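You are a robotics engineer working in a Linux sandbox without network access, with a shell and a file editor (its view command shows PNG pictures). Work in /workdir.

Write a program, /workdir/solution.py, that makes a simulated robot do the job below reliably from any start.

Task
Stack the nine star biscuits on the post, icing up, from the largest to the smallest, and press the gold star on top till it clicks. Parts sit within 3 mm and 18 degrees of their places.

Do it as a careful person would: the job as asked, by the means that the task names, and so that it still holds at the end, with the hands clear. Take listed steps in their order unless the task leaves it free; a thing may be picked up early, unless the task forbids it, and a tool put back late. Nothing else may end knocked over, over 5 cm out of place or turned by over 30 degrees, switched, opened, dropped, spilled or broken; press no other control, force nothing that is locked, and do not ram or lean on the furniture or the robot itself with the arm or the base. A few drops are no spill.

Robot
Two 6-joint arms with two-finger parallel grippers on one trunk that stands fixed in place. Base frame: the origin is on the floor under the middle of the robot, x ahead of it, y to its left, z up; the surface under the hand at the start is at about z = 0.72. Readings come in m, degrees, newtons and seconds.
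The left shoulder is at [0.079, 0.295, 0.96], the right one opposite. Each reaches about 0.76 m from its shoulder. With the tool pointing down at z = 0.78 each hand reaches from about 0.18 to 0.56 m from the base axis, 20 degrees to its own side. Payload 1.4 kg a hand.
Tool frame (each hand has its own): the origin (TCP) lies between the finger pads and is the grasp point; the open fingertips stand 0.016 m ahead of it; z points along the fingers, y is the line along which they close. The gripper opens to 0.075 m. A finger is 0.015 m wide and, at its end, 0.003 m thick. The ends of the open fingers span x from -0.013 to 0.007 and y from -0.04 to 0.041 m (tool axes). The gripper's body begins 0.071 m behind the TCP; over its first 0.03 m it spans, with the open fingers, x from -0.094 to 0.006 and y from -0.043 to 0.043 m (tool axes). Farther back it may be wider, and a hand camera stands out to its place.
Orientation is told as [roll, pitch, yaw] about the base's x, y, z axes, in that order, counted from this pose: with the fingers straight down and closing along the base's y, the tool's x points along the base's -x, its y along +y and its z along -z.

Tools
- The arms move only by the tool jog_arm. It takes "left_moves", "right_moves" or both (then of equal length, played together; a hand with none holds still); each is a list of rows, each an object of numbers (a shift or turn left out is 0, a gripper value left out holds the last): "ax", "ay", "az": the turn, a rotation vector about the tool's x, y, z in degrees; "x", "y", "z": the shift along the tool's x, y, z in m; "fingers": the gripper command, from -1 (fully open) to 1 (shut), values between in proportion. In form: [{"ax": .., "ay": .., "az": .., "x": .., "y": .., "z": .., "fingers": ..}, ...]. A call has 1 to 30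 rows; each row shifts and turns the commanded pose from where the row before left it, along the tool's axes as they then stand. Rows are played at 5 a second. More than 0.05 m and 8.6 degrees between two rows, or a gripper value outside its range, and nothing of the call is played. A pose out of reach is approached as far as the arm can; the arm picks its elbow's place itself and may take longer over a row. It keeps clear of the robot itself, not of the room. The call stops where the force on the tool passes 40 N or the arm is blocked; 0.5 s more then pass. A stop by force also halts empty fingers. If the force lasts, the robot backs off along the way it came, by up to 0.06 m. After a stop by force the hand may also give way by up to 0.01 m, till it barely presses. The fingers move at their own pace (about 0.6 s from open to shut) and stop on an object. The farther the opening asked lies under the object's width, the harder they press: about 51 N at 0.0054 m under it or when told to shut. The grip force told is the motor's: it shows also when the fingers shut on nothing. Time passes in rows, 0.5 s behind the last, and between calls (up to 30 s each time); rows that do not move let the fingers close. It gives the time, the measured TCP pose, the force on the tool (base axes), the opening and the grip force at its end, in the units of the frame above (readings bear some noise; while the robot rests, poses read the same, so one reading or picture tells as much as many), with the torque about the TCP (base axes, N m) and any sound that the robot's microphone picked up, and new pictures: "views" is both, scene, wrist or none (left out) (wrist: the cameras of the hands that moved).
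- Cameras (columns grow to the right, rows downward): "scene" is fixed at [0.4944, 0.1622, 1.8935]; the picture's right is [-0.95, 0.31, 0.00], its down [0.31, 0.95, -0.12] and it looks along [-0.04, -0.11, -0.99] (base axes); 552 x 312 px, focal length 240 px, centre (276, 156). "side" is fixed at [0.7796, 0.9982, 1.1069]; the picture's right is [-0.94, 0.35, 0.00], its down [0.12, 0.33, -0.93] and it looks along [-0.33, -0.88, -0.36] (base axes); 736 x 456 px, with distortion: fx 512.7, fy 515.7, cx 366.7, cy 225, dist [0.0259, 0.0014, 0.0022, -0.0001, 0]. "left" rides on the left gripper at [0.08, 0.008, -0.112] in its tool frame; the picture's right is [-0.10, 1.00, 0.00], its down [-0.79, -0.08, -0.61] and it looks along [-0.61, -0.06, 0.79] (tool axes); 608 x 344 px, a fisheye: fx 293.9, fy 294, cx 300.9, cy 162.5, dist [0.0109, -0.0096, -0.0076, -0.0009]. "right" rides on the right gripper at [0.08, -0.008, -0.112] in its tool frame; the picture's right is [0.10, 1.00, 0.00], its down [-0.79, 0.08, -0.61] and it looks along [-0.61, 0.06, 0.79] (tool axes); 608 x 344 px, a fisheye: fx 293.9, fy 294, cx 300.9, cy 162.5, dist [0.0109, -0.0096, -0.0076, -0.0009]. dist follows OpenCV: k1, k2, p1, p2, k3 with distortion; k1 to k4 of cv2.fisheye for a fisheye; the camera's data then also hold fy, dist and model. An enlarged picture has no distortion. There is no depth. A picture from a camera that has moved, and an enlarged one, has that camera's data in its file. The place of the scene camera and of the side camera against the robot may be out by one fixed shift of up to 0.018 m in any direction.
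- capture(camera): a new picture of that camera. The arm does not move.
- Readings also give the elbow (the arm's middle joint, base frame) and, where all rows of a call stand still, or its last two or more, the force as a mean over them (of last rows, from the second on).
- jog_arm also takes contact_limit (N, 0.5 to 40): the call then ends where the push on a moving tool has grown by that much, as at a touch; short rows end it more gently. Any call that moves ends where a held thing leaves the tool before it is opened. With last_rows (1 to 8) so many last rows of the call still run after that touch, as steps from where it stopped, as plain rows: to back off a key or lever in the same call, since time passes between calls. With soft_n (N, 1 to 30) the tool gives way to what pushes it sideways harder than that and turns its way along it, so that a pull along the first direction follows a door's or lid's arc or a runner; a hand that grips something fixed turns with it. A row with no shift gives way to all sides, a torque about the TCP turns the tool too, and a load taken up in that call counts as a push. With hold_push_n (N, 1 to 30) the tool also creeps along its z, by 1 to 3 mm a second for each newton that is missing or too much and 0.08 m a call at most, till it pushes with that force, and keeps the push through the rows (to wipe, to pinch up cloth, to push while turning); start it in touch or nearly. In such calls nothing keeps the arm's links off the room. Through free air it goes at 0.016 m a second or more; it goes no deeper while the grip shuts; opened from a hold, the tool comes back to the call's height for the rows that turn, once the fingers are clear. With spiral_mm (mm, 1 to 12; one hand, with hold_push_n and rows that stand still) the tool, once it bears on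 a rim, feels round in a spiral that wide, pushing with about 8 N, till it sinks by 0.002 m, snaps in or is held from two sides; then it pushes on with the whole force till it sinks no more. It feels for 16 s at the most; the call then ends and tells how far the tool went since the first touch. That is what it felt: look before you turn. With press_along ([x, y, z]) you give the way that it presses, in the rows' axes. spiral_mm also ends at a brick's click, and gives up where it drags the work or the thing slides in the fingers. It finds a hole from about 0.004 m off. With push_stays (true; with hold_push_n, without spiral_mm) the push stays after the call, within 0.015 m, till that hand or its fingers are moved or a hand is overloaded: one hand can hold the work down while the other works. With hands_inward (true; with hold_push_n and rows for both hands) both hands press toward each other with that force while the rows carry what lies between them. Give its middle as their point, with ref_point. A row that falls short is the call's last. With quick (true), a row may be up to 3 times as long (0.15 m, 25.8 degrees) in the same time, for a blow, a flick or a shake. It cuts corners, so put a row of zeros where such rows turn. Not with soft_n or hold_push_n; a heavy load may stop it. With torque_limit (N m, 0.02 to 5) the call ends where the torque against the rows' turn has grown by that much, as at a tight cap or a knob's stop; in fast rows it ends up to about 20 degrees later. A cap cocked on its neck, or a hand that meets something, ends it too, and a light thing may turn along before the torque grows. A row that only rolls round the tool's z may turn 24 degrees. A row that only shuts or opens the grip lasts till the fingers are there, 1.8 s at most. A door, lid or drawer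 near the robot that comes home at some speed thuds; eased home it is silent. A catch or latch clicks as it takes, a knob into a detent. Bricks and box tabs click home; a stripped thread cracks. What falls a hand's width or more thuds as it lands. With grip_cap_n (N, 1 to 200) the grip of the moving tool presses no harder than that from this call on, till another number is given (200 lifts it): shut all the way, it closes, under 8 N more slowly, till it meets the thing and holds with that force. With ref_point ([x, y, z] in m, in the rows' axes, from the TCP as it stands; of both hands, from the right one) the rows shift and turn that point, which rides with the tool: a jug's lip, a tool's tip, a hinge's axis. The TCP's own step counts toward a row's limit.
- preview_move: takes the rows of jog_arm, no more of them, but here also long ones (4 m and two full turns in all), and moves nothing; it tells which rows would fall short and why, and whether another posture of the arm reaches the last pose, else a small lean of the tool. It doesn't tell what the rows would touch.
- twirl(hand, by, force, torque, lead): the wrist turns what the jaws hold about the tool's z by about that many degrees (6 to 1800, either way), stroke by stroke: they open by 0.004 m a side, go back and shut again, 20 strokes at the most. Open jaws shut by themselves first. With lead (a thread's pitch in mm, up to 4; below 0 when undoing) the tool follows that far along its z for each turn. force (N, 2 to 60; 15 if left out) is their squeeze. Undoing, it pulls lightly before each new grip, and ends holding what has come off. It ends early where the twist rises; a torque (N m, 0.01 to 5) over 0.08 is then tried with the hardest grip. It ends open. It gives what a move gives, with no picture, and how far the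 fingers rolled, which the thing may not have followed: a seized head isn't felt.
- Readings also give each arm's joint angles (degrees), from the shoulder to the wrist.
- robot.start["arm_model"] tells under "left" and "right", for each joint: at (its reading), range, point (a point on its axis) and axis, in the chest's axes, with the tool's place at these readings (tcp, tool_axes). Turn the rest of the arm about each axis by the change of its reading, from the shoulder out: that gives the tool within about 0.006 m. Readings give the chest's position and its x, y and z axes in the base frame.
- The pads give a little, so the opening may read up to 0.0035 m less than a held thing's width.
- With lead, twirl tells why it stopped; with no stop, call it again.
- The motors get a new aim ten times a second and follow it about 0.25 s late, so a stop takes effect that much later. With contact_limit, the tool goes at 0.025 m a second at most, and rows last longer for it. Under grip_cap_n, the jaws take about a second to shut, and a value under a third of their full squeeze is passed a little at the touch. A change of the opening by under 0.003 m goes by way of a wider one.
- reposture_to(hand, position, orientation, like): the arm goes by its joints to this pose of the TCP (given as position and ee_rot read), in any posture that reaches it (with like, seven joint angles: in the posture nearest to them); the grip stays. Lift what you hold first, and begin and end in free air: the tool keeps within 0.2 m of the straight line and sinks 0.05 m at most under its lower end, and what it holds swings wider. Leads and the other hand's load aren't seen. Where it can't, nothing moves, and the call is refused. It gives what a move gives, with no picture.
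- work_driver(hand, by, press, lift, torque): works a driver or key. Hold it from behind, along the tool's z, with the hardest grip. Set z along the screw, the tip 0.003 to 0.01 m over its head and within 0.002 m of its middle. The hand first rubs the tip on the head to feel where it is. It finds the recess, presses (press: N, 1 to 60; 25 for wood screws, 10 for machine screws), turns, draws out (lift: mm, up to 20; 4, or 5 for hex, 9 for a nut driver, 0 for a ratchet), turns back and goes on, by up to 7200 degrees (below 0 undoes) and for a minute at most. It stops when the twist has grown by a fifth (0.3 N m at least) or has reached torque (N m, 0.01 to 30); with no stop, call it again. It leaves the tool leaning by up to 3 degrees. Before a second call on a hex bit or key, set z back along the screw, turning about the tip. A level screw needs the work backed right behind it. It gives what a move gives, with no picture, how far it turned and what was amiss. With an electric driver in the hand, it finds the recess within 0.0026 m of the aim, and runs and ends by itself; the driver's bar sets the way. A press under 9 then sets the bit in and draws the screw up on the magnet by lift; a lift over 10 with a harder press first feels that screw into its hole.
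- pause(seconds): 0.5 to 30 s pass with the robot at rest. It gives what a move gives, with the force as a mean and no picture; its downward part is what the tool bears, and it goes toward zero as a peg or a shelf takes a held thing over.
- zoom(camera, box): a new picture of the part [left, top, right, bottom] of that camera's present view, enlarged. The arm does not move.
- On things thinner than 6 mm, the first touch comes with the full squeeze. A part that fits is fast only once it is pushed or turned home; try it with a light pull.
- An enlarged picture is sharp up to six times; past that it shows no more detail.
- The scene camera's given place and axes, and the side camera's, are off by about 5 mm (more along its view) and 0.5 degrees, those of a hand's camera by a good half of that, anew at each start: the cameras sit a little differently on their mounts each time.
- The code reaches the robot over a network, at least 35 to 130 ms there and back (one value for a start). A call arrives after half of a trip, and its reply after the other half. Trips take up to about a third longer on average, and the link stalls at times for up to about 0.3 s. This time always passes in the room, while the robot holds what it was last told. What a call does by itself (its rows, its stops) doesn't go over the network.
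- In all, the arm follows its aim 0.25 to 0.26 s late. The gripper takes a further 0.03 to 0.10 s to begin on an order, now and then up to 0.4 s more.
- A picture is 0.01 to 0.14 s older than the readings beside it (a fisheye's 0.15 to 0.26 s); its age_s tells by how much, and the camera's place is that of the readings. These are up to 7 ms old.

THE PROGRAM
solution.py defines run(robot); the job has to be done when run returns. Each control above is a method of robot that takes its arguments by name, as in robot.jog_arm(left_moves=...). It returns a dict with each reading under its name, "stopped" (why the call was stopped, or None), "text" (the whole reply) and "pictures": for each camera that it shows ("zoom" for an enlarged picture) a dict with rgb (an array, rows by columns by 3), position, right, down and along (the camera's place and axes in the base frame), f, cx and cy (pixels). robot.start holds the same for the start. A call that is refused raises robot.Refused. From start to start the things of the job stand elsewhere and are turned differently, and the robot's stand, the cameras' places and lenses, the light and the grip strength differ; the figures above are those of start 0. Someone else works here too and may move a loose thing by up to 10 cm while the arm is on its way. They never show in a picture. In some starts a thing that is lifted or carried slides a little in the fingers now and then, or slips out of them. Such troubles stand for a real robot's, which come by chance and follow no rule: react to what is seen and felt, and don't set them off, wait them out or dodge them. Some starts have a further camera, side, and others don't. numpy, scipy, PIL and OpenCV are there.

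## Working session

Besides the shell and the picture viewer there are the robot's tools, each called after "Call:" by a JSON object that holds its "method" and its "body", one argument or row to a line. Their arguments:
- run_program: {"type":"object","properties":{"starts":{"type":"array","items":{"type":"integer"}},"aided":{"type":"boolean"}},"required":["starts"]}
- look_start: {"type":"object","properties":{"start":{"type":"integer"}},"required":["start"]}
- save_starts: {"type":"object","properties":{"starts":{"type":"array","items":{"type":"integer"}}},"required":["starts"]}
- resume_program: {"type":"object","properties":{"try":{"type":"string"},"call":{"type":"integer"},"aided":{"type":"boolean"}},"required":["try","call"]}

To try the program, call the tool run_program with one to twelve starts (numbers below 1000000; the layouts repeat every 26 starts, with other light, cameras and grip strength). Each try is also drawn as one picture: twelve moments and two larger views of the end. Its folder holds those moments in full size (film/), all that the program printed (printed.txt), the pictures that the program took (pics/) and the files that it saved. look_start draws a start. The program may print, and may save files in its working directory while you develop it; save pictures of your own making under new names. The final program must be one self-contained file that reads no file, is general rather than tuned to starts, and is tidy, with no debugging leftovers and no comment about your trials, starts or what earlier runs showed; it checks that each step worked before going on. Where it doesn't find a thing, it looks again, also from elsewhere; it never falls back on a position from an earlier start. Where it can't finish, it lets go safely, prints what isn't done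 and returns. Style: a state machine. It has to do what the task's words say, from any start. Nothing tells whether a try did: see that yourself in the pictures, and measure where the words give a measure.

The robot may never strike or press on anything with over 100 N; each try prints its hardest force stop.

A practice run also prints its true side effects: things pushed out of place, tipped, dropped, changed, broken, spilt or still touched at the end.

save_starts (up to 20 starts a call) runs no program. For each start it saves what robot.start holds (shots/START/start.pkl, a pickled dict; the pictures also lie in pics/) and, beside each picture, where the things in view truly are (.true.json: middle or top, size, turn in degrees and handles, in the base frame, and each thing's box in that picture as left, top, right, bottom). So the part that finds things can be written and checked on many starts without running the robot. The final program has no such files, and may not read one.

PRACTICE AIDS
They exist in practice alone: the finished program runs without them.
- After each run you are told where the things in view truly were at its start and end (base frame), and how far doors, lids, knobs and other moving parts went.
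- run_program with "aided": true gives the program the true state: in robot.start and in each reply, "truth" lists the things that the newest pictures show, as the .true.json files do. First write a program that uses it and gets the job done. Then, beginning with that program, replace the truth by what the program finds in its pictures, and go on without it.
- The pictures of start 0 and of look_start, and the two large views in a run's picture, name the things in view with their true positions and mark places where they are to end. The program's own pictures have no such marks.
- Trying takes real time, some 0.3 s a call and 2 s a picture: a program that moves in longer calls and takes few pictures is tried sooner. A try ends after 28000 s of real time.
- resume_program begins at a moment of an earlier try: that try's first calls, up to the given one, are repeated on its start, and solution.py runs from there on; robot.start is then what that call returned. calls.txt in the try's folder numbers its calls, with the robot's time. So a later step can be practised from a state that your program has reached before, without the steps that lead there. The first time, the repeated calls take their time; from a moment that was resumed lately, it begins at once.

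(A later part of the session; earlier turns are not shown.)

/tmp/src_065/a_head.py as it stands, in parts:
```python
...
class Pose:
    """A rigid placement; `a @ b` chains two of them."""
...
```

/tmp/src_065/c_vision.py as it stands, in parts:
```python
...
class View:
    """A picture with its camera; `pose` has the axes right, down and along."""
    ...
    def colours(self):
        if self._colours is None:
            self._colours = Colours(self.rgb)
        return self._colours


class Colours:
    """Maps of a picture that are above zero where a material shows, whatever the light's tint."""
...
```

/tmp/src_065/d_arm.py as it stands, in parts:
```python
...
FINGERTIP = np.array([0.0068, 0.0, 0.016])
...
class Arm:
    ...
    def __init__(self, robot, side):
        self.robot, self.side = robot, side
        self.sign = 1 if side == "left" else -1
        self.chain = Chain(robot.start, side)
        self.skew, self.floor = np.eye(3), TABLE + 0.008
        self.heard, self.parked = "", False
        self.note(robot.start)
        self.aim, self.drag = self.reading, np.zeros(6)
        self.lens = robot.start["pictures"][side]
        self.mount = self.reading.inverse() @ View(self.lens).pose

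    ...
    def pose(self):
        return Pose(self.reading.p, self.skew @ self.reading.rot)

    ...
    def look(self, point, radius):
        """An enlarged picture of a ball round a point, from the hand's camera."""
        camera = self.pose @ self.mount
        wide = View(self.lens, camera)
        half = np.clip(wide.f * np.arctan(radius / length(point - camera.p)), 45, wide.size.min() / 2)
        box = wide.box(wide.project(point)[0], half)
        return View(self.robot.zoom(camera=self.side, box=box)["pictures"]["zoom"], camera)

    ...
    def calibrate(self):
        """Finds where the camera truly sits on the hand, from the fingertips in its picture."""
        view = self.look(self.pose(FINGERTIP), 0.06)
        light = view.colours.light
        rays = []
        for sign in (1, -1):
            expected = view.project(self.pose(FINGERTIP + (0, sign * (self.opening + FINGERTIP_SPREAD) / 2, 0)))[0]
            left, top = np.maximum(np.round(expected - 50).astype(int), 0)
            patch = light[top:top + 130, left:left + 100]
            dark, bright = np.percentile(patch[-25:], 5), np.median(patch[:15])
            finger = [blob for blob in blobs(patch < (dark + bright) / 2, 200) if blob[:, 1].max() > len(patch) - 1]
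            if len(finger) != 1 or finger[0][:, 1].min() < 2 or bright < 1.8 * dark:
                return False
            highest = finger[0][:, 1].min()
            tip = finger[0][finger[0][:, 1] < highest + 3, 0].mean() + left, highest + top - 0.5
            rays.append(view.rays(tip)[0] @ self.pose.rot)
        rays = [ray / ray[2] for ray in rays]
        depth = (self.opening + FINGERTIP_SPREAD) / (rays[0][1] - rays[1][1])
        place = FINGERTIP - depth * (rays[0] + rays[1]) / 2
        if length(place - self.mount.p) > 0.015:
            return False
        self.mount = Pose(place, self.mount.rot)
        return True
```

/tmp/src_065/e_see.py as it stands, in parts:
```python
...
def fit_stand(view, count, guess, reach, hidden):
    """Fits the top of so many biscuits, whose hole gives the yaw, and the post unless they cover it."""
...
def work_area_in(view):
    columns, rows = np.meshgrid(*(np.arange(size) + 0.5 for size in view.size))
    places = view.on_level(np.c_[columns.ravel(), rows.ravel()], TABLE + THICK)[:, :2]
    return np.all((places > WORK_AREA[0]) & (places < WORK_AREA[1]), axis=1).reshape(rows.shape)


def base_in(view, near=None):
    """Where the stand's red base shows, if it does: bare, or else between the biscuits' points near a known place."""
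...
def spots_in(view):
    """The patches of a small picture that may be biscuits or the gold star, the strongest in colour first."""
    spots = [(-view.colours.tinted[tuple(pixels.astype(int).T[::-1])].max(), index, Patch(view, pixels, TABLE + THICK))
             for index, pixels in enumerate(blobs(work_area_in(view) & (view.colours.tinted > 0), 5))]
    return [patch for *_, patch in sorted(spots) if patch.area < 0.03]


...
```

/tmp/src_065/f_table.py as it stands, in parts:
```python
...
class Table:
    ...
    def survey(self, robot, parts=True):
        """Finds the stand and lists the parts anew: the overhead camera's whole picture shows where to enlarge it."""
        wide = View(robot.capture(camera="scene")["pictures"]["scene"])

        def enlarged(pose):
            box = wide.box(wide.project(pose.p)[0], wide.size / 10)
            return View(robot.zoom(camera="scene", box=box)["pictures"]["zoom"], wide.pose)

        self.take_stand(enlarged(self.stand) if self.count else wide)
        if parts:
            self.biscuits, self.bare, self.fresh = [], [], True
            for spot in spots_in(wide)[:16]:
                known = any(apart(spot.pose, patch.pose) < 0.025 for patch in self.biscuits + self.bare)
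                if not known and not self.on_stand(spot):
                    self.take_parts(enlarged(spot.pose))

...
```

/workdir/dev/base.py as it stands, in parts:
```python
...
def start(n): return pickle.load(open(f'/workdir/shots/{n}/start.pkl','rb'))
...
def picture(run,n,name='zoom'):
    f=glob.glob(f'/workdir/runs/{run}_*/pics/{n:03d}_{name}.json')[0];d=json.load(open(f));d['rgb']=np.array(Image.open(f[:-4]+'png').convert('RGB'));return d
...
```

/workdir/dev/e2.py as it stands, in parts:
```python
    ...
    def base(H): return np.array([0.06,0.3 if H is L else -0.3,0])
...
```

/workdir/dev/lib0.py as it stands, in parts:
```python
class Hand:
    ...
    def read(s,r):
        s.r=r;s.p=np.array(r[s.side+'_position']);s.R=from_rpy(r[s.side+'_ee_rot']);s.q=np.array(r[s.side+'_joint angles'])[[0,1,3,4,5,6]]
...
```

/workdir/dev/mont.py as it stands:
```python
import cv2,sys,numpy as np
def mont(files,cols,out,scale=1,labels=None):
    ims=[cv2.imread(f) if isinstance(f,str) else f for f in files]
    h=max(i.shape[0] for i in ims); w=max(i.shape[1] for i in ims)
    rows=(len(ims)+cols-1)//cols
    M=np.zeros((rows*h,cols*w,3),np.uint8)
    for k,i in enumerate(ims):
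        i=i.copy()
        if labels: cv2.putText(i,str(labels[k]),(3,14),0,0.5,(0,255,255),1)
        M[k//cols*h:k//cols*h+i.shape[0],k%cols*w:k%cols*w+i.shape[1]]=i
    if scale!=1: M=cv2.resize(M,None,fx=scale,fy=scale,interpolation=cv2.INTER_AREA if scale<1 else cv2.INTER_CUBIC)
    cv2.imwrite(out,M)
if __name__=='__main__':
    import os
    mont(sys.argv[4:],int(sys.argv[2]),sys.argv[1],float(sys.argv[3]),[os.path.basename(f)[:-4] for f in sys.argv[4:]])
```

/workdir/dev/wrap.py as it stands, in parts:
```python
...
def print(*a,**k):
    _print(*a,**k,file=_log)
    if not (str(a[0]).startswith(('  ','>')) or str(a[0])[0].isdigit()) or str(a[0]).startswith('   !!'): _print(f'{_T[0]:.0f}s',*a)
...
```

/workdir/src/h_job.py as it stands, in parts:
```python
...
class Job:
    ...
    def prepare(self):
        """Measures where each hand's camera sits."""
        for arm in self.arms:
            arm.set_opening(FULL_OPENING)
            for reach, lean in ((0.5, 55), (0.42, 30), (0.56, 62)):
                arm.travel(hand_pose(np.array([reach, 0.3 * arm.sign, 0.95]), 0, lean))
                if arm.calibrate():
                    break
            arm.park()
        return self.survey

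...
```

```bash
cd /workdir/runs/068_start144/pics && ls *.png | head -24 | tr '\n' ' '; python ../../../dev/mont.py /tmp/m.png 2 1.2 000_scene.png $(ls *scene.png | sed -n 2p) $(ls *zoom.png | sed -n 12,13p); cd /workdir; grep -n "def base_in" -B2 -A22 src/*.py; grep -n "class Colours" -A45 src/c_vision.py
```

```text
000_left.png 000_right.png 000_scene.png 000_side.png 003_zoom.png 009_zoom.png 012_scene.png 013_zoom.png 014_zoom.png 015_zoom.png 016_zoom.png 017_zoom.png 018_zoom.png 019_zoom.png 020_zoom.png 021_zoom.png 022_zoom.png 023_zoom.png 026_zoom.png 031_scene.png 032_zoom.png 033_zoom.png 034_zoom.png 035_zoom.png src/e_see.py-152-
src/e_see.py-153-
src/e_see.py:154:def base_in(view, near=None):
src/e_see.py-155-    """Where the stand's red base shows, if it does: bare, or else between the biscuits' points near a known place."""
src/e_see.py-156-    red = ndimage.binary_opening(work_area_in(view) & (view.colours.red > 0) & (view.colours.red_ratio > 0.5))
src/e_see.py-157-    patches = [view.on_level(pixels, TABLE + BASE_TOP)[:, :2] for pixels in blobs(red, 12)]
src/e_see.py-158-    if near is not None:
src/e_see.py-159-        patches = [points for points in patches if length(points.mean(axis=0) - near.p[:2]) < 0.17]
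src/e_see.py-160-    largest = max(patches, key=len, default=None)
src/e_see.py-161-    if largest is None:
src/e_see.py-162-        return None
src/e_see.py-163-    together = np.vstack([points for points in patches if length(points.mean(axis=0) - largest.mean(axis=0)) < 0.11])
src/e_see.py-164-    middle, radius = cv2.minEnclosingCircle(together.astype(np.float32))
src/e_see.py-165-    return Pose((*middle, TABLE)) if 0.6 < radius / BASE_RADIUS < 1.4 else None
src/e_see.py-166-
src/e_see.py-167-
src/e_see.py-168-def spots_in(view):
src/e_see.py-169-    """The patches of a small picture that may be biscuits or the gold star, the strongest in colour first."""
src/e_see.py-170-    spots = [(-view.colours.tinted[tuple(pixels.astype(int).T[::-1])].max(), index, Patch(view, pixels, TABLE + THICK))
src/e_see.py-171-             for index, pixels in enumerate(blobs(work_area_in(view) & (view.colours.tinted > 0), 5))]
src/e_see.py-172-    return [patch for *_, patch in sorted(spots) if patch.area < 0.03]
src/e_see.py-173-
src/e_see.py-174-
src/e_see.py-175-def parts_in(view):
src/e_see.py-176-    """What lies wholly in a sharp picture: biscuits' icing, and gold or baked things without icing."""
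50:class Colours:
51-    """Maps of a picture that are above zero where a material shows, whatever the light's tint."""
52-
53-    def __init__(self, rgb):
54-        self.smooth = cv2.GaussianBlur(rgb.astype(np.float32), (0, 0), 0.8)
55-        logs = np.log(self.smooth + 8)
56-        red, blue = logs[..., 0] - logs[..., 1], logs[..., 2] - logs[..., 1]
57-        self.light = self.smooth.mean(axis=2)
58-        grey = (np.abs(red - 0.05) < 0.2) & (np.abs(blue + 0.05) < 0.22) & (self.light > 50)
59-        if grey.mean() > 0.03:
60-            red, blue = red - np.median(red[grey]), blue - np.median(blue[grey])
61-        self.red_ratio = red
62-        self.green = -0.22 - red
63-        self.red = np.minimum(red + blue - 0.1, red - 0.12)
64-        self.baked = np.minimum(np.minimum(red - blue - 0.3, 0.25 * red - blue - 0.2), np.minimum(2 * red, -2 * blue - 0.2))
65-        self.gold = np.minimum(red - blue - 0.35, 3 * red)
66-        self.tinted = -0.2 - blue
67-
68-
69-def sample(image, pixels):
70-    """Bilinear values of an image at an array (rows, columns, 2) of pixel places."""
71-    pixels = (pixels - 0.5).astype(np.float32)
72-    return cv2.remap(image, pixels[..., 0], pixels[..., 1], cv2.INTER_LINEAR, borderMode=cv2.BORDER_REPLICATE)
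73-
74-
75-def blobs(mask, least):
76-    """The pixel places of each connected patch of at least so many pixels."""
77-    labels, _ = ndimage.label(mask)
78-    for number, box in enumerate(ndimage.find_objects(labels), 1):
79-        rows, columns = np.nonzero(labels[box] == number)
80-        if len(rows) >= least:
81-            yield np.c_[columns + box[1].start, rows + box[0].start] + 0.5
82-
83-
84-# ---------------------------------------------------------------- fitting models to pictures
85-
86-def hulls_of(view, pose, pieces):
87-    """Each convex piece's outline in the picture: its corners and their pixels."""
88-    outlines = []
89-    for corners in pieces:
90-        pixels = view.project(pose(corners))
91-        order = cv2.convexHull(pixels.astype(np.float32), returnPoints=False)[:, 0]
92-        outlines.append((corners[order], pixels[order]))
93-    return outlines
94-
95-
```

View /tmp/m.png

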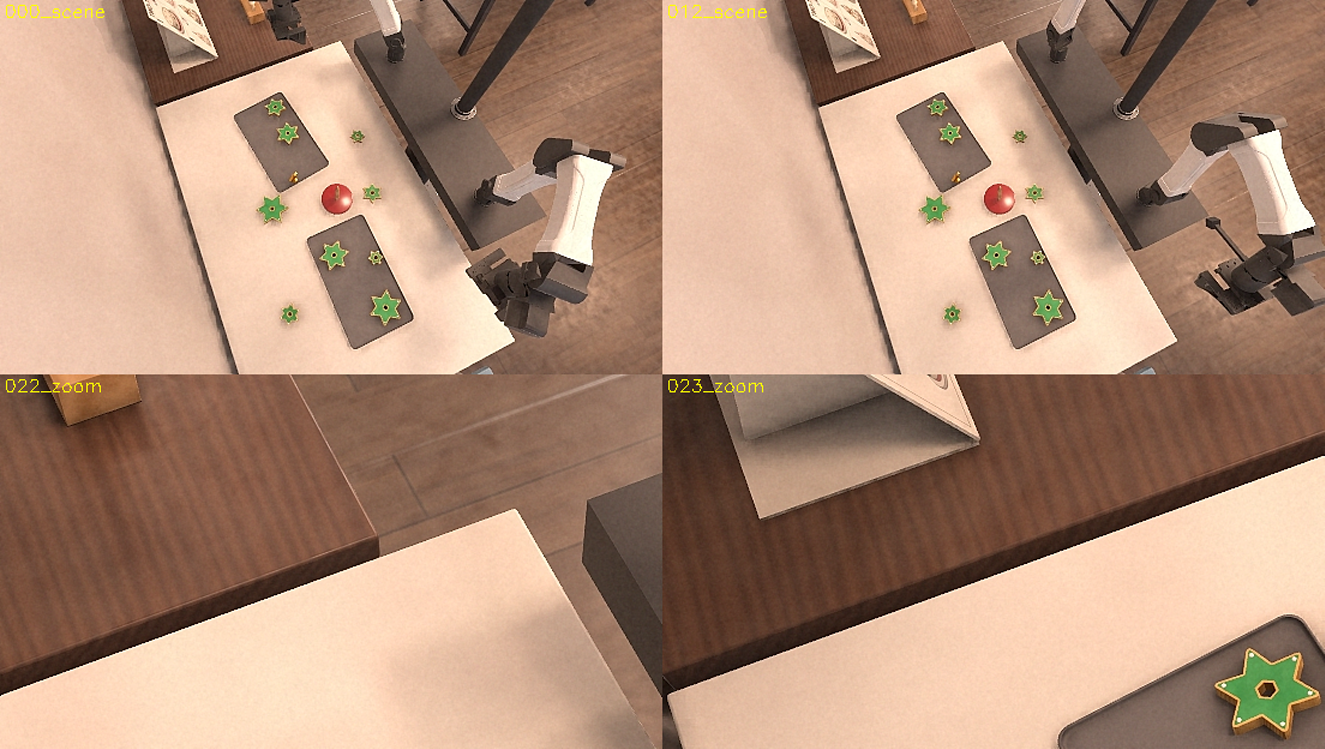

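```bash
cd /workdir/runs/068_start144/pics && python - <<'E'
import json,glob
for f in sorted(glob.glob('*zoom.json'))[:45]:
    d=json.load(open(f))
    if d['position'][2]<1.5: print(f,[round(x,3) for x in d['position']],round(d['f']))
E
python - <<'E'
import json,glob,sys
sys.path.insert(0,'/workdir/dev');from mont import mont
fs=[f[:-4]+'png' for f in sorted(glob.glob('*zoom.json')) if json.load(open(f))['position'][2]<1.5][:8]
mont(fs,4,'/tmp/m.png',0.6,[f[:3] for f in fs])
E
sed -n 1,50p /workdir/src/e_see.py; sed -n 95,260p /workdir/src/c_vision.py
```

```text
003_zoom.json [0.357, 0.309, 0.97] 680
009_zoom.json [0.354, -0.308, 0.965] 671
026_zoom.json [0.27, 0.196, 0.98] 496
048_zoom.json [0.271, 0.196, 0.976] 492
069_zoom.json [0.243, 0.105, 0.976] 488


# ---------------------------------------------------------------- finding the parts

COARSE, FINE = (24, 16, 10, 6, 4, 3), (10, 6, 4, 3)
LOOSE = (0.02, 0.02, 0.02, 6, 6, 10)
SIXTHS = range(-30, 30, 6)
RISES = (0.0, 0.012, -0.012, 0.024, 0.034, -0.024)
WORK_AREA = np.array([(0.15, -0.67), (0.88, 0.67)])


def icing_part(view, rank, place=Pose()):
    return flat_outline([(place(start), place(end)) for start, end in icing_edges(rank)]), view.colours.green, 0.3


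def best_of(fits):
    return max(fits, key=lambda result: result.shares[0] * min(result.points[0], 150))


def find_biscuit(view, rank, guess, reach, hidden):
    """The pose of the biscuit of a rank, icing up, within a reach of a guess; None if it isn't there."""
    parts = [icing_part(view, rank)]
    found = fit(view, parts, guess, LOOSE, COARSE, hidden)
    for rise in RISES:
        if not found.holds(0.88, 150):
            start = scan(view, view.colours.green, icing_star(rank), guess.shifted(UP * rise), reach, SIXTHS, hidden)
            found = best_of([found, fit(view, parts, start, LOOSE, COARSE, hidden)])
    near = length(found.pose.p - guess.p) < 1.5 * reach + 0.015
    return found.pose if near and found.holds(0.7, 100) else None


def find_held_biscuit(view, rank, guess, hidden):
    """The pose of a biscuit that hangs on the fingertips, where it may have swung; its icing shows nearly edge-on."""
    parts, found = [icing_part(view, rank)], Fit(guess)
    for swing in (0, -10, 10, -20, 20):
        if not found.holds(0.62, 110):
            start = Pose(guess.p, spin(swing * view.pose.rot[:, 0]) @ guess.rot)
            found = best_of([found, fit(view, parts, start, (0.0005, 0.0005, 0.0005, 8, 8, 8), COARSE, hidden)])
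    return found.pose if found.holds(0.48, 100) else None


def rank_of(view, rank, pose, hidden):
    """A rank, or its neighbour if that suits a biscuit clearly better: all holes are of one size and turned by turns."""
    def share(other):
        start = Pose(view.pose.p + (pose.p - view.pose.p) * tip_radius(other) / tip_radius(rank), pose.rot)
        return fit(view, [icing_part(view, other)], start, LOOSE, FINE, hidden).shares[0] + 0.08 * (other == rank)
    return max(range(max(rank - 1, 0), min(rank + 2, COUNT)), key=share)


def fit_stand(view, count, guess, reach, hidden):

def normals_of(steps):
    return np.c_[steps[:, 1], -steps[:, 0]] / np.maximum(np.hypot(steps[:, 0], steps[:, 1]), 1e-9)[:, None]


def covered(pixels, hulls, margin):
    """Which pixels lie in one of the convex outlines, each grown by a margin."""
    inside = np.zeros(len(pixels), bool)
    for _, corners in hulls:
        normals = normals_of(np.roll(corners, -1, axis=0) - corners)
        inside |= (pixels @ normals.T - (corners * normals).sum(axis=1)).max(axis=1) < margin
    return inside


def silhouette(pieces, count=400):
    """The outline of a body made of convex pieces, as `fit` takes it."""
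    def outline(view, pose):
        hulls = hulls_of(view, pose, pieces)
        steps = [np.roll(pixels, -1, axis=0) - pixels for _, pixels in hulls]
        pitch = max(2.0, sum(np.hypot(*step.T).sum() for step in steps) / count / 1.5)
        points, normals = [], []
        for index, ((corners, _), step) in enumerate(zip(hulls, steps)):
            run = np.r_[0, np.cumsum(np.hypot(*step.T))]
            places = np.arange(pitch / 2, run[-1], pitch)
            edge = np.searchsorted(run, places) - 1
            part = ((places - run[edge]) / (run[edge + 1] - run[edge]))[:, None]
            on_edge = corners[edge] * (1 - part) + np.roll(corners, -1, axis=0)[edge] * part
            normal = normals_of(step[edge])
            free = ~covered(view.project(pose(on_edge)) + 2 * normal, hulls[:index] + hulls[index + 1:], 0.5)
            points.append(on_edge[free])
            normals.append(normal[free])
        return np.vstack(points), np.vstack(normals)
    return outline


def flat_outline(edges, per_edge=20):
    """The outline of straight edges (start, end) of a face that lies to their left, seen from above."""
    part = np.linspace(0, 1, per_edge)[None, :, None]
    starts, ends = np.array(edges)[:, :1], np.array(edges)[:, 1:]
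    points = (starts * (1 - part) + ends * part).reshape(-1, 3)
    ahead = points + np.repeat(ends[:, 0] - starts[:, 0], per_edge, axis=0) * 0.01

    def outline(view, pose):
        return points, normals_of(view.project(pose(points)) - view.project(pose(ahead)))
    return outline


def edge_offsets(field, pixels, normals, reach):
    """How far out along each normal the nearest fall of the field through zero lies (nan: none)."""
    places = np.arange(-reach - 4, reach + 4.1, 0.5)
    values = sample(field, pixels[:, None] + places[None, :, None] * normals[:, None])
    falls = (values[:, :-1] > 0) & (values[:, 1:] <= 0) & (np.abs(places[:-1]) <= reach)
    nearest = np.where(falls, np.abs(places[:-1] + 0.25), np.inf).argmin(axis=1)
    rows = np.arange(len(pixels))
    high, low = values[rows, nearest], values[rows, nearest + 1]
    offsets = places[nearest] + 0.5 * high / np.maximum(high - low, 1e-6)
    return np.where(falls[rows, nearest], offsets, np.nan)


def sharpened(view, pixels, normals, offsets):
    """Moves the offsets to where the colour is half way between the two sides."""
    places = np.arange(-2.5, 2.6, 0.5)
    known = np.nan_to_num(offsets)
    colours = sample(view.colours.smooth, pixels[:, None] + (known[:, None] + places)[..., None] * normals[:, None])
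    change = colours[:, -1] - colours[:, 0]
    slope = np.maximum((np.diff(colours, axis=1) * change[:, None]).sum(axis=2), 0) ** 2
    return offsets + slope @ (places[:-1] + 0.25) / np.maximum(slope.sum(axis=1), 1e-9)


class Fit:
    """A fitted pose; for each part, the count of outline points that met an edge and their share of those in view."""

    def __init__(self, pose, points=(0,), shares=(0.0,)):
        self.pose, self.points, self.shares = pose, points, shares

    def holds(self, share, points):
        return self.shares[0] >= share and self.points[0] >= points


def fit(view, parts, guess, sway, reaches, hidden=(), prior=None):
    """Fits a model's outlines to the edges in a picture.

    parts: (outline, field, slack); an outline may show wider or narrower by about slack pixels.
    sway: how far the pose may lie from the prior (the guess if none is given): three lengths,
    then three angles. reaches: how many pixels to search in each round. hidden: convex outlines
    of what stands in front.
    """
    pose, prior, widening = guess, prior or guess, np.zeros(len(parts))
    stiffness = 1 / np.r_[sway[:3], np.radians(sway[3:]), [slack for *_, slack in parts]] ** 2
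    for reach in reaches:
        points, normals, targets, owners = [], [], [], []
        for index, (outline, field, _) in enumerate(parts):
            corners, normal = outline(view, pose)
            pixels = view.project(pose(corners)) + widening[index] * normal
            seen = view.contains(pixels, 4) & ~covered(pixels, hidden, 4)
            if seen.any():
                corners, normal, pixels = corners[seen], normal[seen], pixels[seen]
                offsets = sharpened(view, pixels, normal, edge_offsets(field, pixels, normal, reach))
                points.append(corners)
                normals.append(normal)
                targets.append((pixels * normal).sum(axis=1) + offsets)
                owners.append(np.eye(len(parts))[np.full(len(corners), index)])
        if sum(np.isfinite(target).sum() for target in targets) < 12:
            return Fit(pose)
        in_view = np.vstack(owners).sum(axis=0)
        found = np.isfinite(np.concatenate(targets))
        points, normals, targets, owners = (np.concatenate(rows)[found] for rows in (points, normals, targets, owners))
        for width in np.maximum(0.5, reach * np.array([0.6, 0.35, 0.2, 0.12])):
            placed = pose(points)
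            pixels = view.project(placed)
            errors = targets - owners @ widening - (pixels * normals).sum(axis=1)
            slopes = np.column_stack([((view.project(placed + 1e-5 * axis) - pixels) * normals).sum(axis=1) / 1e-5
                                      for axis in np.eye(3)])
            slopes = np.c_[slopes, np.cross(placed - pose.p, slopes), owners]
            weights = 1 / (1 + (errors / width) ** 2) ** 2 / max(width, 1.0) ** 2
            strayed = np.r_[pose.p - prior.p, np.radians(turn_of(pose.rot @ prior.rot.T)), widening]
            step = np.linalg.solve(slopes.T @ (slopes * weights[:, None]) + np.diag(stiffness),
                                   slopes.T @ (errors * weights) - stiffness * strayed)
            pose, widening = Pose(pose.p + step[:3], spin(np.degrees(step[3:6])) @ pose.rot), widening + step[6:]
    met = owners[np.abs(errors) < 1.2].sum(axis=0)
    return Fit(pose, met, met / np.maximum(in_view, 1))


def scan(view, field, polygon, guess, reach, turns, hidden=()):
    """Slides and turns a level polygon about a guess; gives the pose where it covers the field best."""
    pitch = 0.001
    half = int(np.linalg.norm(polygon, axis=1).max() / pitch) + 5
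    span = int(reach / pitch)
    x, y = np.meshgrid(*[np.arange(-half - span, half + span + 1) * pitch] * 2)
    pixels = view.project(guess.p + np.c_[x.ravel(), y.ravel(), np.zeros(x.size)])
    known = (view.contains(pixels) & ~covered(pixels, hidden, 0)).reshape(x.shape)
    level = (np.sign(sample(field, pixels.reshape(*x.shape, 2))) * known).astype(np.float32)
    trials = []
    for turn in turns:
        inside = np.zeros((2 * half + 1,) * 2, np.float32)
        corners = Pose.flat((0, 0, 0), guess.yaw + turn)(polygon)[:, :2] / pitch + half
        cv2.fillPoly(inside, [np.round(corners * 16).astype(np.int32)], 1.0, shift=4)
        pattern = 2 * inside - cv2.dilate(inside, cv2.getStructuringElement(cv2.MORPH_ELLIPSE, (9, 9)))
        _, score, _, place = cv2.minMaxLoc(cv2.matchTemplate(level, pattern, cv2.TM_CCORR))
        trials.append((score, turn, place))
    _, turn, place = max(trials)
    return Pose.flat(guess.p + np.r_[np.array(place) - span, 0] * pitch, guess.yaw + turn)


def sweep(view, field, pieces, guess, reach):
    """Slides a body across the line of sight, at a few distances; gives the pose where it covers the field best."""
    shrink = 4
    span = int(view.f * reach / length(guess.p - view.pose.p) / shrink)
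    level = cv2.resize(np.sign(field), None, fx=1 / shrink, fy=1 / shrink, interpolation=cv2.INTER_AREA)
    trials = []
    for scale in (0.8, 0.9, 1.0, 1.12, 1.25):
        pose = Pose(view.pose.p + scale * (guess.p - view.pose.p), guess.rot)
        inside = np.zeros_like(level)
        for _, corners in hulls_of(view, pose, pieces):
            cv2.fillConvexPoly(inside, np.round(corners / shrink).astype(np.int32), 1.0)
        pattern = 2 * inside - cv2.dilate(inside, np.ones((9, 9)))
        _, score, _, place = cv2.minMaxLoc(cv2.matchTemplate(np.pad(level, span), pattern, cv2.TM_CCORR))
        ray = view.rays(view.project(pose.p) + shrink * (np.array(place) - span))[0]
        moved = Pose(view.pose.p + ray * length(pose.p - view.pose.p) / length(ray), guess.rot)
        trials.append((score / (np.abs(pattern).sum() + 1), moved))
    return max(trials, key=lambda trial: trial[0])[1]
```

View /tmp/m.png

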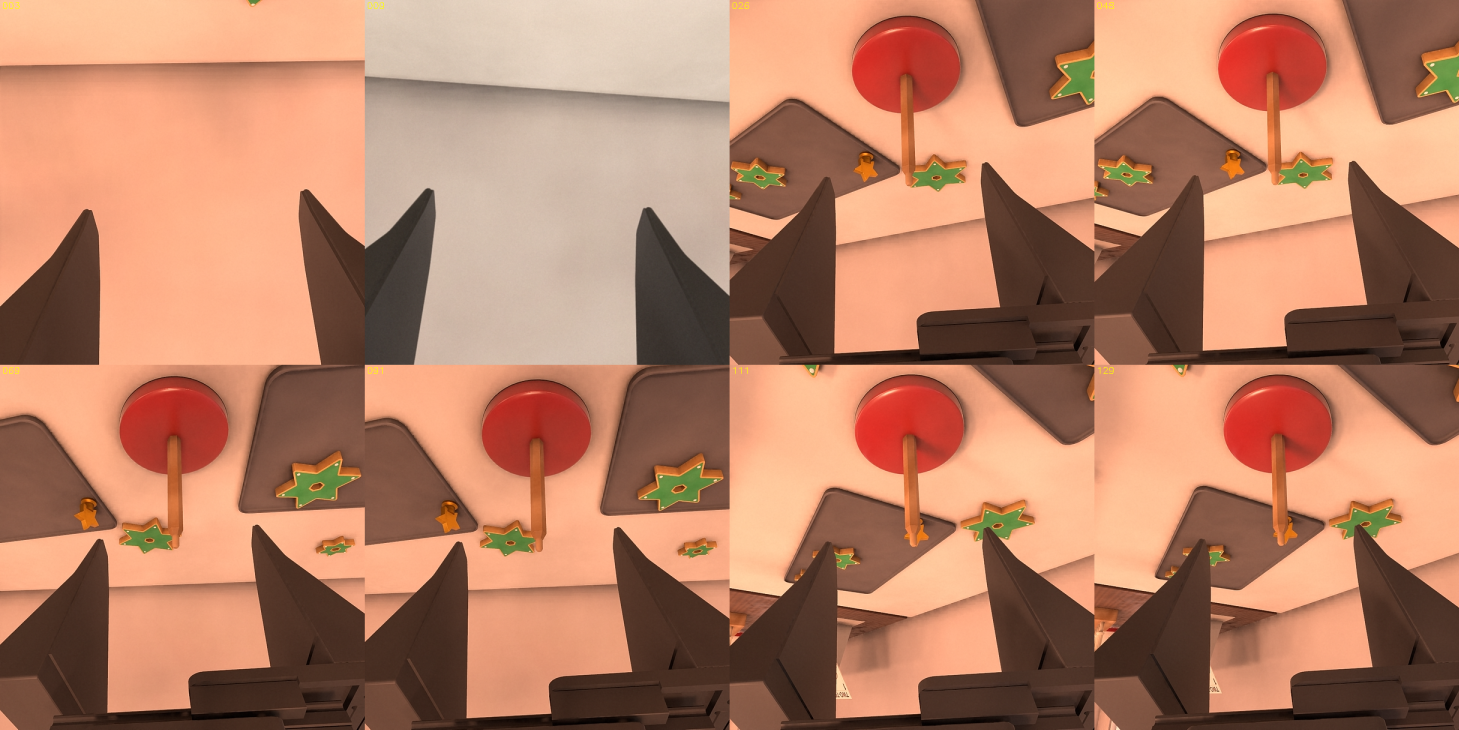

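```bash
cd /workdir && cat > /tmp/cast.py <<'E'
exec(open('/workdir/dev/base.py').read())
import os,re
seen={}
for d in sorted(glob.glob('/workdir/runs/0[3-6]*_start*')):
    n=int(d.split('start')[1])
    zs=sorted(glob.glob(d+'/pics/0[01]*_zoom.png'))
    if len(zs)>=2 and os.path.exists(d+'/pics/000_scene.png'): seen[n]=(d,zs)
def chroma(rgb):
    sm=cv2.GaussianBlur(rgb.astype(np.float32),(0,0),0.8);lg=np.log(sm+8);return lg[...,0]-lg[...,1],lg[...,2]-lg[...,1],sm.mean(axis=2)
R=[]
for n,(d,zs) in seen.items():
    for z in zs[:2]:
        j=json.load(open(z[:-3]+'json'))
        if j['position'][2]>1.5: continue
        r,b,l=chroma(np.array(Image.open(z).convert('RGB')));m=l>50
        g=(np.abs(r-0.05)<0.2)&(np.abs(b+0.05)<0.22)&m
        R.append((float(np.median(r[m])),float(np.median(b[m])),float(np.median(l[m])),float(g.sum()/m.sum()),n,'L' if j['position'][1]>0 else 'R'))
    p=json.load(open(d+'/pics/000_scene.json'));p['rgb']=np.array(Image.open(d+'/pics/000_scene.png').convert('RGB'));v=View(p)
    r,b,l=chroma(p['rgb']);m=work_area_in(v)&(l>50);g=(np.abs(r-0.05)<0.2)&(np.abs(b+0.05)<0.22)&m
    R.append((float(np.median(r[m])),float(np.median(b[m])),float(np.median(l[m])),float(g.sum()/m.sum()),n,'S'))
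A=np.array([x[:4] for x in R]);print(len(R));print(np.round(np.percentile(A,[0,1,5,50,95,99,100],axis=0),2).tolist())
f=lambda x:tuple(round(v,2) if isinstance(v,float) else v for v in x)
print('red high',[f(x) for x in sorted(R)[-10:]]);print('red low',[f(x) for x in sorted(R)[:5]])
print('blue low',[f(x) for x in sorted(R,key=lambda x:x[1])[:6]]);print('blue high',[f(x) for x in sorted(R,key=lambda x:x[1])[-5:]])
print('light',[f(x) for x in sorted(R,key=lambda x:x[2])[:4]],[f(x) for x in sorted(R,key=lambda x:x[2])[-4:]])
E
python /tmp/cast.py; sed -n 1,48p src/c_vision.py; sed -n 125,200p src/e_see.py
```

```text
276
[[-0.02, -0.23, 127.08, 0.04], [-0.0, -0.15, 128.41, 0.88], [0.03, -0.13, 140.89, 0.9], [0.08, -0.08, 168.5, 1.0], [0.13, -0.03, 192.52, 1.0], [0.17, -0.0, 205.36, 1.0], [0.36, 0.01, 208.13, 1.0]]
red high [(0.13, -0.12, 169.91, 1.0, 83, 'R'), (0.13, -0.13, 202.98, 0.99, 122, 'R'), (0.13, -0.15, 183.39, 0.93, 47, 'S'), (0.14, -0.09, 163.07, 1.0, 142, 'R'), (0.14, -0.15, 155.34, 0.92, 106, 'S'), (0.14, -0.1, 179.7, 0.89, 98, 'S'), (0.16, -0.13, 148.31, 1.0, 112, 'R'), (0.17, -0.13, 207.69, 0.9, 144, 'S'), (0.22, -0.16, 180.59, 0.98, 118, 'L'), (0.36, -0.23, 188.32, 0.04, 144, 'L')]
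red low [(-0.02, -0.0, 151.33, 1.0, 138, 'R'), (-0.01, -0.03, 167.69, 1.0, 90, 'R'), (-0.01, -0.04, 173.91, 1.0, 83, 'L'), (-0.0, -0.04, 187.36, 1.0, 145, 'R'), (0.0, -0.03, 158.87, 1.0, 51, 'R')]
blue low [(0.36, -0.23, 188.32, 0.04, 144, 'L'), (0.22, -0.16, 180.59, 0.98, 118, 'L'), (0.12, -0.16, 196.64, 1.0, 108, 'R'), (0.11, -0.15, 144.74, 0.94, 28, 'S'), (0.14, -0.15, 155.34, 0.92, 106, 'S'), (0.13, -0.15, 183.39, 0.93, 47, 'S')]
blue high [(0.06, -0.01, 165.27, 1.0, 141, 'R'), (-0.02, -0.0, 151.33, 1.0, 138, 'R'), (0.02, 0.0, 160.48, 1.0, 111, 'R'), (0.03, 0.01, 141.41, 1.0, 141, 'L'), (0.05, 0.01, 172.58, 0.95, 107, 'S')]
light [(0.12, -0.1, 127.08, 0.99, 2, 'R'), (0.03, -0.04, 127.8, 1.0, 134, 'L'), (0.05, -0.12, 128.09, 0.94, 79, 'S'), (0.05, -0.1, 128.52, 1.0, 146, 'L')] [(0.08, -0.07, 204.59, 0.91, 97, 'S'), (0.05, -0.07, 207.68, 0.92, 137, 'S'), (0.17, -0.13, 207.69, 0.9, 144, 'S'), (0.06, -0.1, 208.13, 0.9, 83, 'S')]

# ---------------------------------------------------------------- pictures

class View:
    """A picture with its camera; `pose` has the axes right, down and along."""

    def __init__(self, picture, pose=None):
        self.rgb = picture["rgb"]
        self.pose = pose or Pose(picture["position"], Rotation.from_matrix(
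            np.column_stack([picture[axis] for axis in ("right", "down", "along")])).as_matrix())
        self.f, self.centre = picture["f"], np.array([picture["cx"], picture["cy"]])
        self.fisheye = picture["dist"] if picture.get("model") == "fisheye" else None
        self.size = np.array(self.rgb.shape[1::-1])
        self._colours = None

    def project(self, points):
        local = (np.atleast_2d(points) - self.pose.p) @ self.pose.rot
        if self.fisheye is None:
            return local[:, :2] / np.maximum(local[:, 2:], 1e-3) * self.f + self.centre
        off = np.maximum(np.hypot(local[:, 0], local[:, 1]), 1e-9)
        angle = np.arctan2(off, local[:, 2])
        bent = angle * np.polyval([*self.fisheye[::-1], 1.0], np.minimum(angle, 1.2) ** 2)
        return local[:, :2] * (bent / off)[:, None] * self.f + self.centre

    def rays(self, pixels):
        """Directions through pixels of a picture without distortion."""
        pixels = np.atleast_2d(pixels)
        return np.c_[(pixels - self.centre) / self.f, np.ones(len(pixels))] @ self.pose.rot.T

    def on_level(self, pixels, z):
        rays = self.rays(pixels)
        return self.pose.p + rays * ((z - self.pose.p[2]) / np.minimum(rays[:, 2:], -1e-3))

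    def box(self, middle, halves):
        """The box within the picture that is nearest to the one asked for."""
        halves = np.minimum(halves, self.size / 2).astype(int)
        middle = np.clip(np.round(middle), halves, self.size - halves).astype(int)
        return np.r_[middle - halves, middle + halves].tolist()

    def contains(self, pixels, margin=0):
        return np.all((pixels >= margin) & (pixels <= self.size - margin), axis=-1)

    @property
    def colours(self):
        if self._colours is None:
            self._colours = Colours(self.rgb)
        return self._colours

    for askew in (0.0, -0.4 * roll, -0.8 * roll):
        if not found.holds(0.75, 60):
            start = Pose(pad, spin(askew * hand.rot[:, 2])) @ guess.shifted(-pad)
            found = best_of([found, fit_star(view, start, 0.3, hidden)])
    return found.pose if found.holds(0.45, 60) else None


class Patch:
    """A patch of a picture taken as lying level at a height: its pose as a six-pointed star, its area,
    how golden it is and the rank, as a fraction, of the biscuit whose icing is this large."""

    def __init__(self, view, pixels, z):
        points = view.on_level(pixels, z)
        depths = (points - view.pose.p) @ view.pose.rot[:, 2]
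        areas = depths ** 3 / (view.f ** 2 * abs(view.pose.p[2] - z))
        middle, self.area = np.average(points, axis=0, weights=areas), areas.sum()
        self.glow = float(np.percentile(view.colours.gold[tuple(pixels.astype(int).T[::-1])], 80))
        around = (points - middle)[:, :2] @ [1, 1j]
        sixfold = np.sum(areas * around ** 6 / (np.abs(around) ** 3 + 1e-12))
        self.pose = Pose.flat(middle, np.degrees(np.angle(sixfold)) / 6)
        self.rank = (0.05735 - np.sqrt((self.area + 0.0004) / 1.61)) / 0.004155


def work_area_in(view):
    columns, rows = np.meshgrid(*(np.arange(size) + 0.5 for size in view.size))
    places = view.on_level(np.c_[columns.ravel(), rows.ravel()], TABLE + THICK)[:, :2]
    return np.all((places > WORK_AREA[0]) & (places < WORK_AREA[1]), axis=1).reshape(rows.shape)


def base_in(view, near=None):
    """Where the stand's red base shows, if it does: bare, or else between the biscuits' points near a known place."""
    red = ndimage.binary_opening(work_area_in(view) & (view.colours.red > 0) & (view.colours.red_ratio > 0.5))
    patches = [view.on_level(pixels, TABLE + BASE_TOP)[:, :2] for pixels in blobs(red, 12)]
    if near is not None:
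        patches = [points for points in patches if length(points.mean(axis=0) - near.p[:2]) < 0.17]
    largest = max(patches, key=len, default=None)
    if largest is None:
        return None
    together = np.vstack([points for points in patches if length(points.mean(axis=0) - largest.mean(axis=0)) < 0.11])
    middle, radius = cv2.minEnclosingCircle(together.astype(np.float32))
    return Pose((*middle, TABLE)) if 0.6 < radius / BASE_RADIUS < 1.4 else None


def spots_in(view):
    """The patches of a small picture that may be biscuits or the gold star, the strongest in colour first."""
    spots = [(-view.colours.tinted[tuple(pixels.astype(int).T[::-1])].max(), index, Patch(view, pixels, TABLE + THICK))
             for index, pixels in enumerate(blobs(work_area_in(view) & (view.colours.tinted > 0), 5))]
    return [patch for *_, patch in sorted(spots) if patch.area < 0.03]


def parts_in(view):
    """What lies wholly in a sharp picture: biscuits' icing, and gold or baked things without icing."""
    inside = work_area_in(view)
    green, red, gold = (inside & (field > 0) for field in (view.colours.green, view.colours.red, view.colours.gold))
    icings = [Patch(view, pixels, TABLE + THICK + 0.002) for pixels in blobs(green, 60) if view.contains(pixels, 2).all()]
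    bare = [Patch(view, pixels, TABLE + THICK + 0.006) for pixels in blobs(ndimage.binary_closing(gold | green | red), 40)
            if view.contains(pixels, 2).all() and (green | red)[tuple(pixels.astype(int).T[::-1])].mean() < 0.1]
    return [patch for patch in icings if -1.5 < patch.rank < COUNT + 1], bare
```

```bash
cd /workdir && cp -r src /tmp/src_068 && python - <<'E'
p='src/c_vision.py';s=open(p).read()
s=s.replace('''    """A picture with its camera; `pose` has the axes right, down and along."""

    def __init__(self, picture, pose=None):
        self.rgb = picture["rgb"]
''','''    """A picture with its camera; `pose` has the axes right, down and along, and `cast` is the tint of grey in it."""

    def __init__(self, picture, pose=None, cast=(0.0, 0.0)):
        self.rgb, self.cast = picture["rgb"], cast
''')
s=s.replace('''            self._colours = Colours(self.rgb)
        return self._colours
''','''            self._colours = Colours(self.rgb, self.cast)
        return self._colours

    def measure_cast(self, where=True):
        """Takes the camera's cast from a part of the picture that is mostly grey."""
        lit = where & (self.rgb.mean(axis=2) >= min(50, self.rgb.mean()))
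        self.cast, self._colours = [float(np.median(tint[lit])) for tint in tints_of(self.rgb)], None
        return self.cast


def tints_of(rgb):
    """How much red and blue each pixel has against green, as logarithms."""
    logs = np.log(rgb + 8.0)
    return logs[..., 0] - logs[..., 1], logs[..., 2] - logs[..., 1]
''')
s=s.replace('''    def __init__(self, rgb):
        self.smooth = cv2.GaussianBlur(rgb.astype(np.float32), (0, 0), 0.8)
        logs = np.log(self.smooth + 8)
        red, blue = logs[..., 0] - logs[..., 1], logs[..., 2] - logs[..., 1]
        self.light = self.smooth.mean(axis=2)
        grey = (np.abs(red - 0.05) < 0.2) & (np.abs(blue + 0.05) < 0.22) & (self.light > 50)
        if grey.mean() > 0.03:
            red, blue = red - np.median(red[grey]), blue - np.median(blue[grey])
''','''    def __init__(self, rgb, cast):
        self.smooth = cv2.GaussianBlur(rgb.astype(np.float32), (0, 0), 0.8)
        red, blue = (tint - part for tint, part in zip(tints_of(self.smooth), cast))
        self.light = self.smooth.mean(axis=2)
        grey = (np.abs(red + 0.03) < 0.2) & (np.abs(blue - 0.03) < 0.22) & (self.light > 50)
        if grey.mean() > 0.03:
            red, blue = red - np.median(red[grey]), blue - np.median(blue[grey])
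        red = np.where(self.smooth[..., 0] > 245, np.maximum(red, 0), red)     # a clipped channel reads too low
''')
open(p,'w').write(s)
p='src/d_arm.py';s=open(p).read()
s=s.replace('''        self.lens = robot.start["pictures"][side]
''','''        self.lens, self.cast = robot.start["pictures"][side], (0.0, 0.0)
''')
s=s.replace('''["pictures"]["zoom"], camera)''','''["pictures"]["zoom"], camera, self.cast)''')
s=s.replace('''        """Finds where the camera truly sits on the hand, from the fingertips in its picture."""
        view = self.look(self.pose(FINGERTIP), 0.06)
        light = view.colours.light
        rays = []
''','''        """Finds the camera's cast, and from the fingertips in its picture where it truly sits on the hand."""
        view = self.look(self.pose(FINGERTIP), 0.06)
        self.cast = view.measure_cast()
        light, rays = view.colours.light, []
''')
open(p,'w').write(s)
p='src/f_table.py';s=open(p).read()
s=s.replace('''["pictures"]["scene"])

''','''["pictures"]["scene"])
        cast = wide.measure_cast(work_area_in(wide))

''')
s=s.replace('''["pictures"]["zoom"], wide.pose)''','''["pictures"]["zoom"], wide.pose, cast)''')
open(p,'w').write(s)
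p='src/h_job.py';s=open(p).read()
s=s.replace('"""Measures where each hand\'s camera sits."""','"""Measures each hand\'s camera."""')
open(p,'w').write(s)
E
diff -r /tmp/src_068 src | grep -c '^[<>]'
cat > /tmp/t144.py <<'E'
exec(open('/workdir/dev/base.py').read())
cal=View(picture('068_start144'[:3]+'_start144'[:0],3)) if 0 else None
def pic(n,name='zoom'):
    f=f'/workdir/runs/068_start144/pics/{n:03d}_{name}.json';d=json.load(open(f));d['rgb']=np.array(Image.open(f[:-4]+'png').convert('RGB'));return d
cast=View(pic(3)).measure_cast();print(cast)
ims=[]
for n in (26,69,111):
    v=View(pic(n),None,cast);print(n,np.round(View(pic(n)).measure_cast(),2).tolist(),v.colours.green.dtype,v.colours.baked.dtype)
    r=fit_stand(v,0,Pose((0.47,0.08,0.728)),0.05,[]);print(r and (r.shares.round(2).tolist(),r.pose.p*1000))
    c=v.colours;m=np.dstack([c.baked>0,c.green>0,c.red>0]).astype(np.uint8)*255
    ims+=[v.rgb[...,::-1].copy(),m]
w=View(pic(12,'scene'));print(w.measure_cast(work_area_in(w)),base_in(w).p*1000,len(spots_in(w)))
mont(ims[0::2]+ims[1::2],3,'/tmp/m.png',0.7)
E
python /tmp/t144.py
```

```text
43
[0.36266787933634337, -0.23249565688449003]
26 [0.38, -0.24] float32 float32
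([0.82, 0.83], array([471.8,  81.2, 723.8]))
69 [0.38, -0.24] float32 float32
([0.83, 0.91], array([469.6,  80.7, 722.3]))
111 [0.37, -0.23] float32 float32
([0.86, 0.78], array([475. ,  78.5, 722.6]))
[0.16669623889087415, -0.13353139262452274] [463.3  78.6 720. ] 11
```

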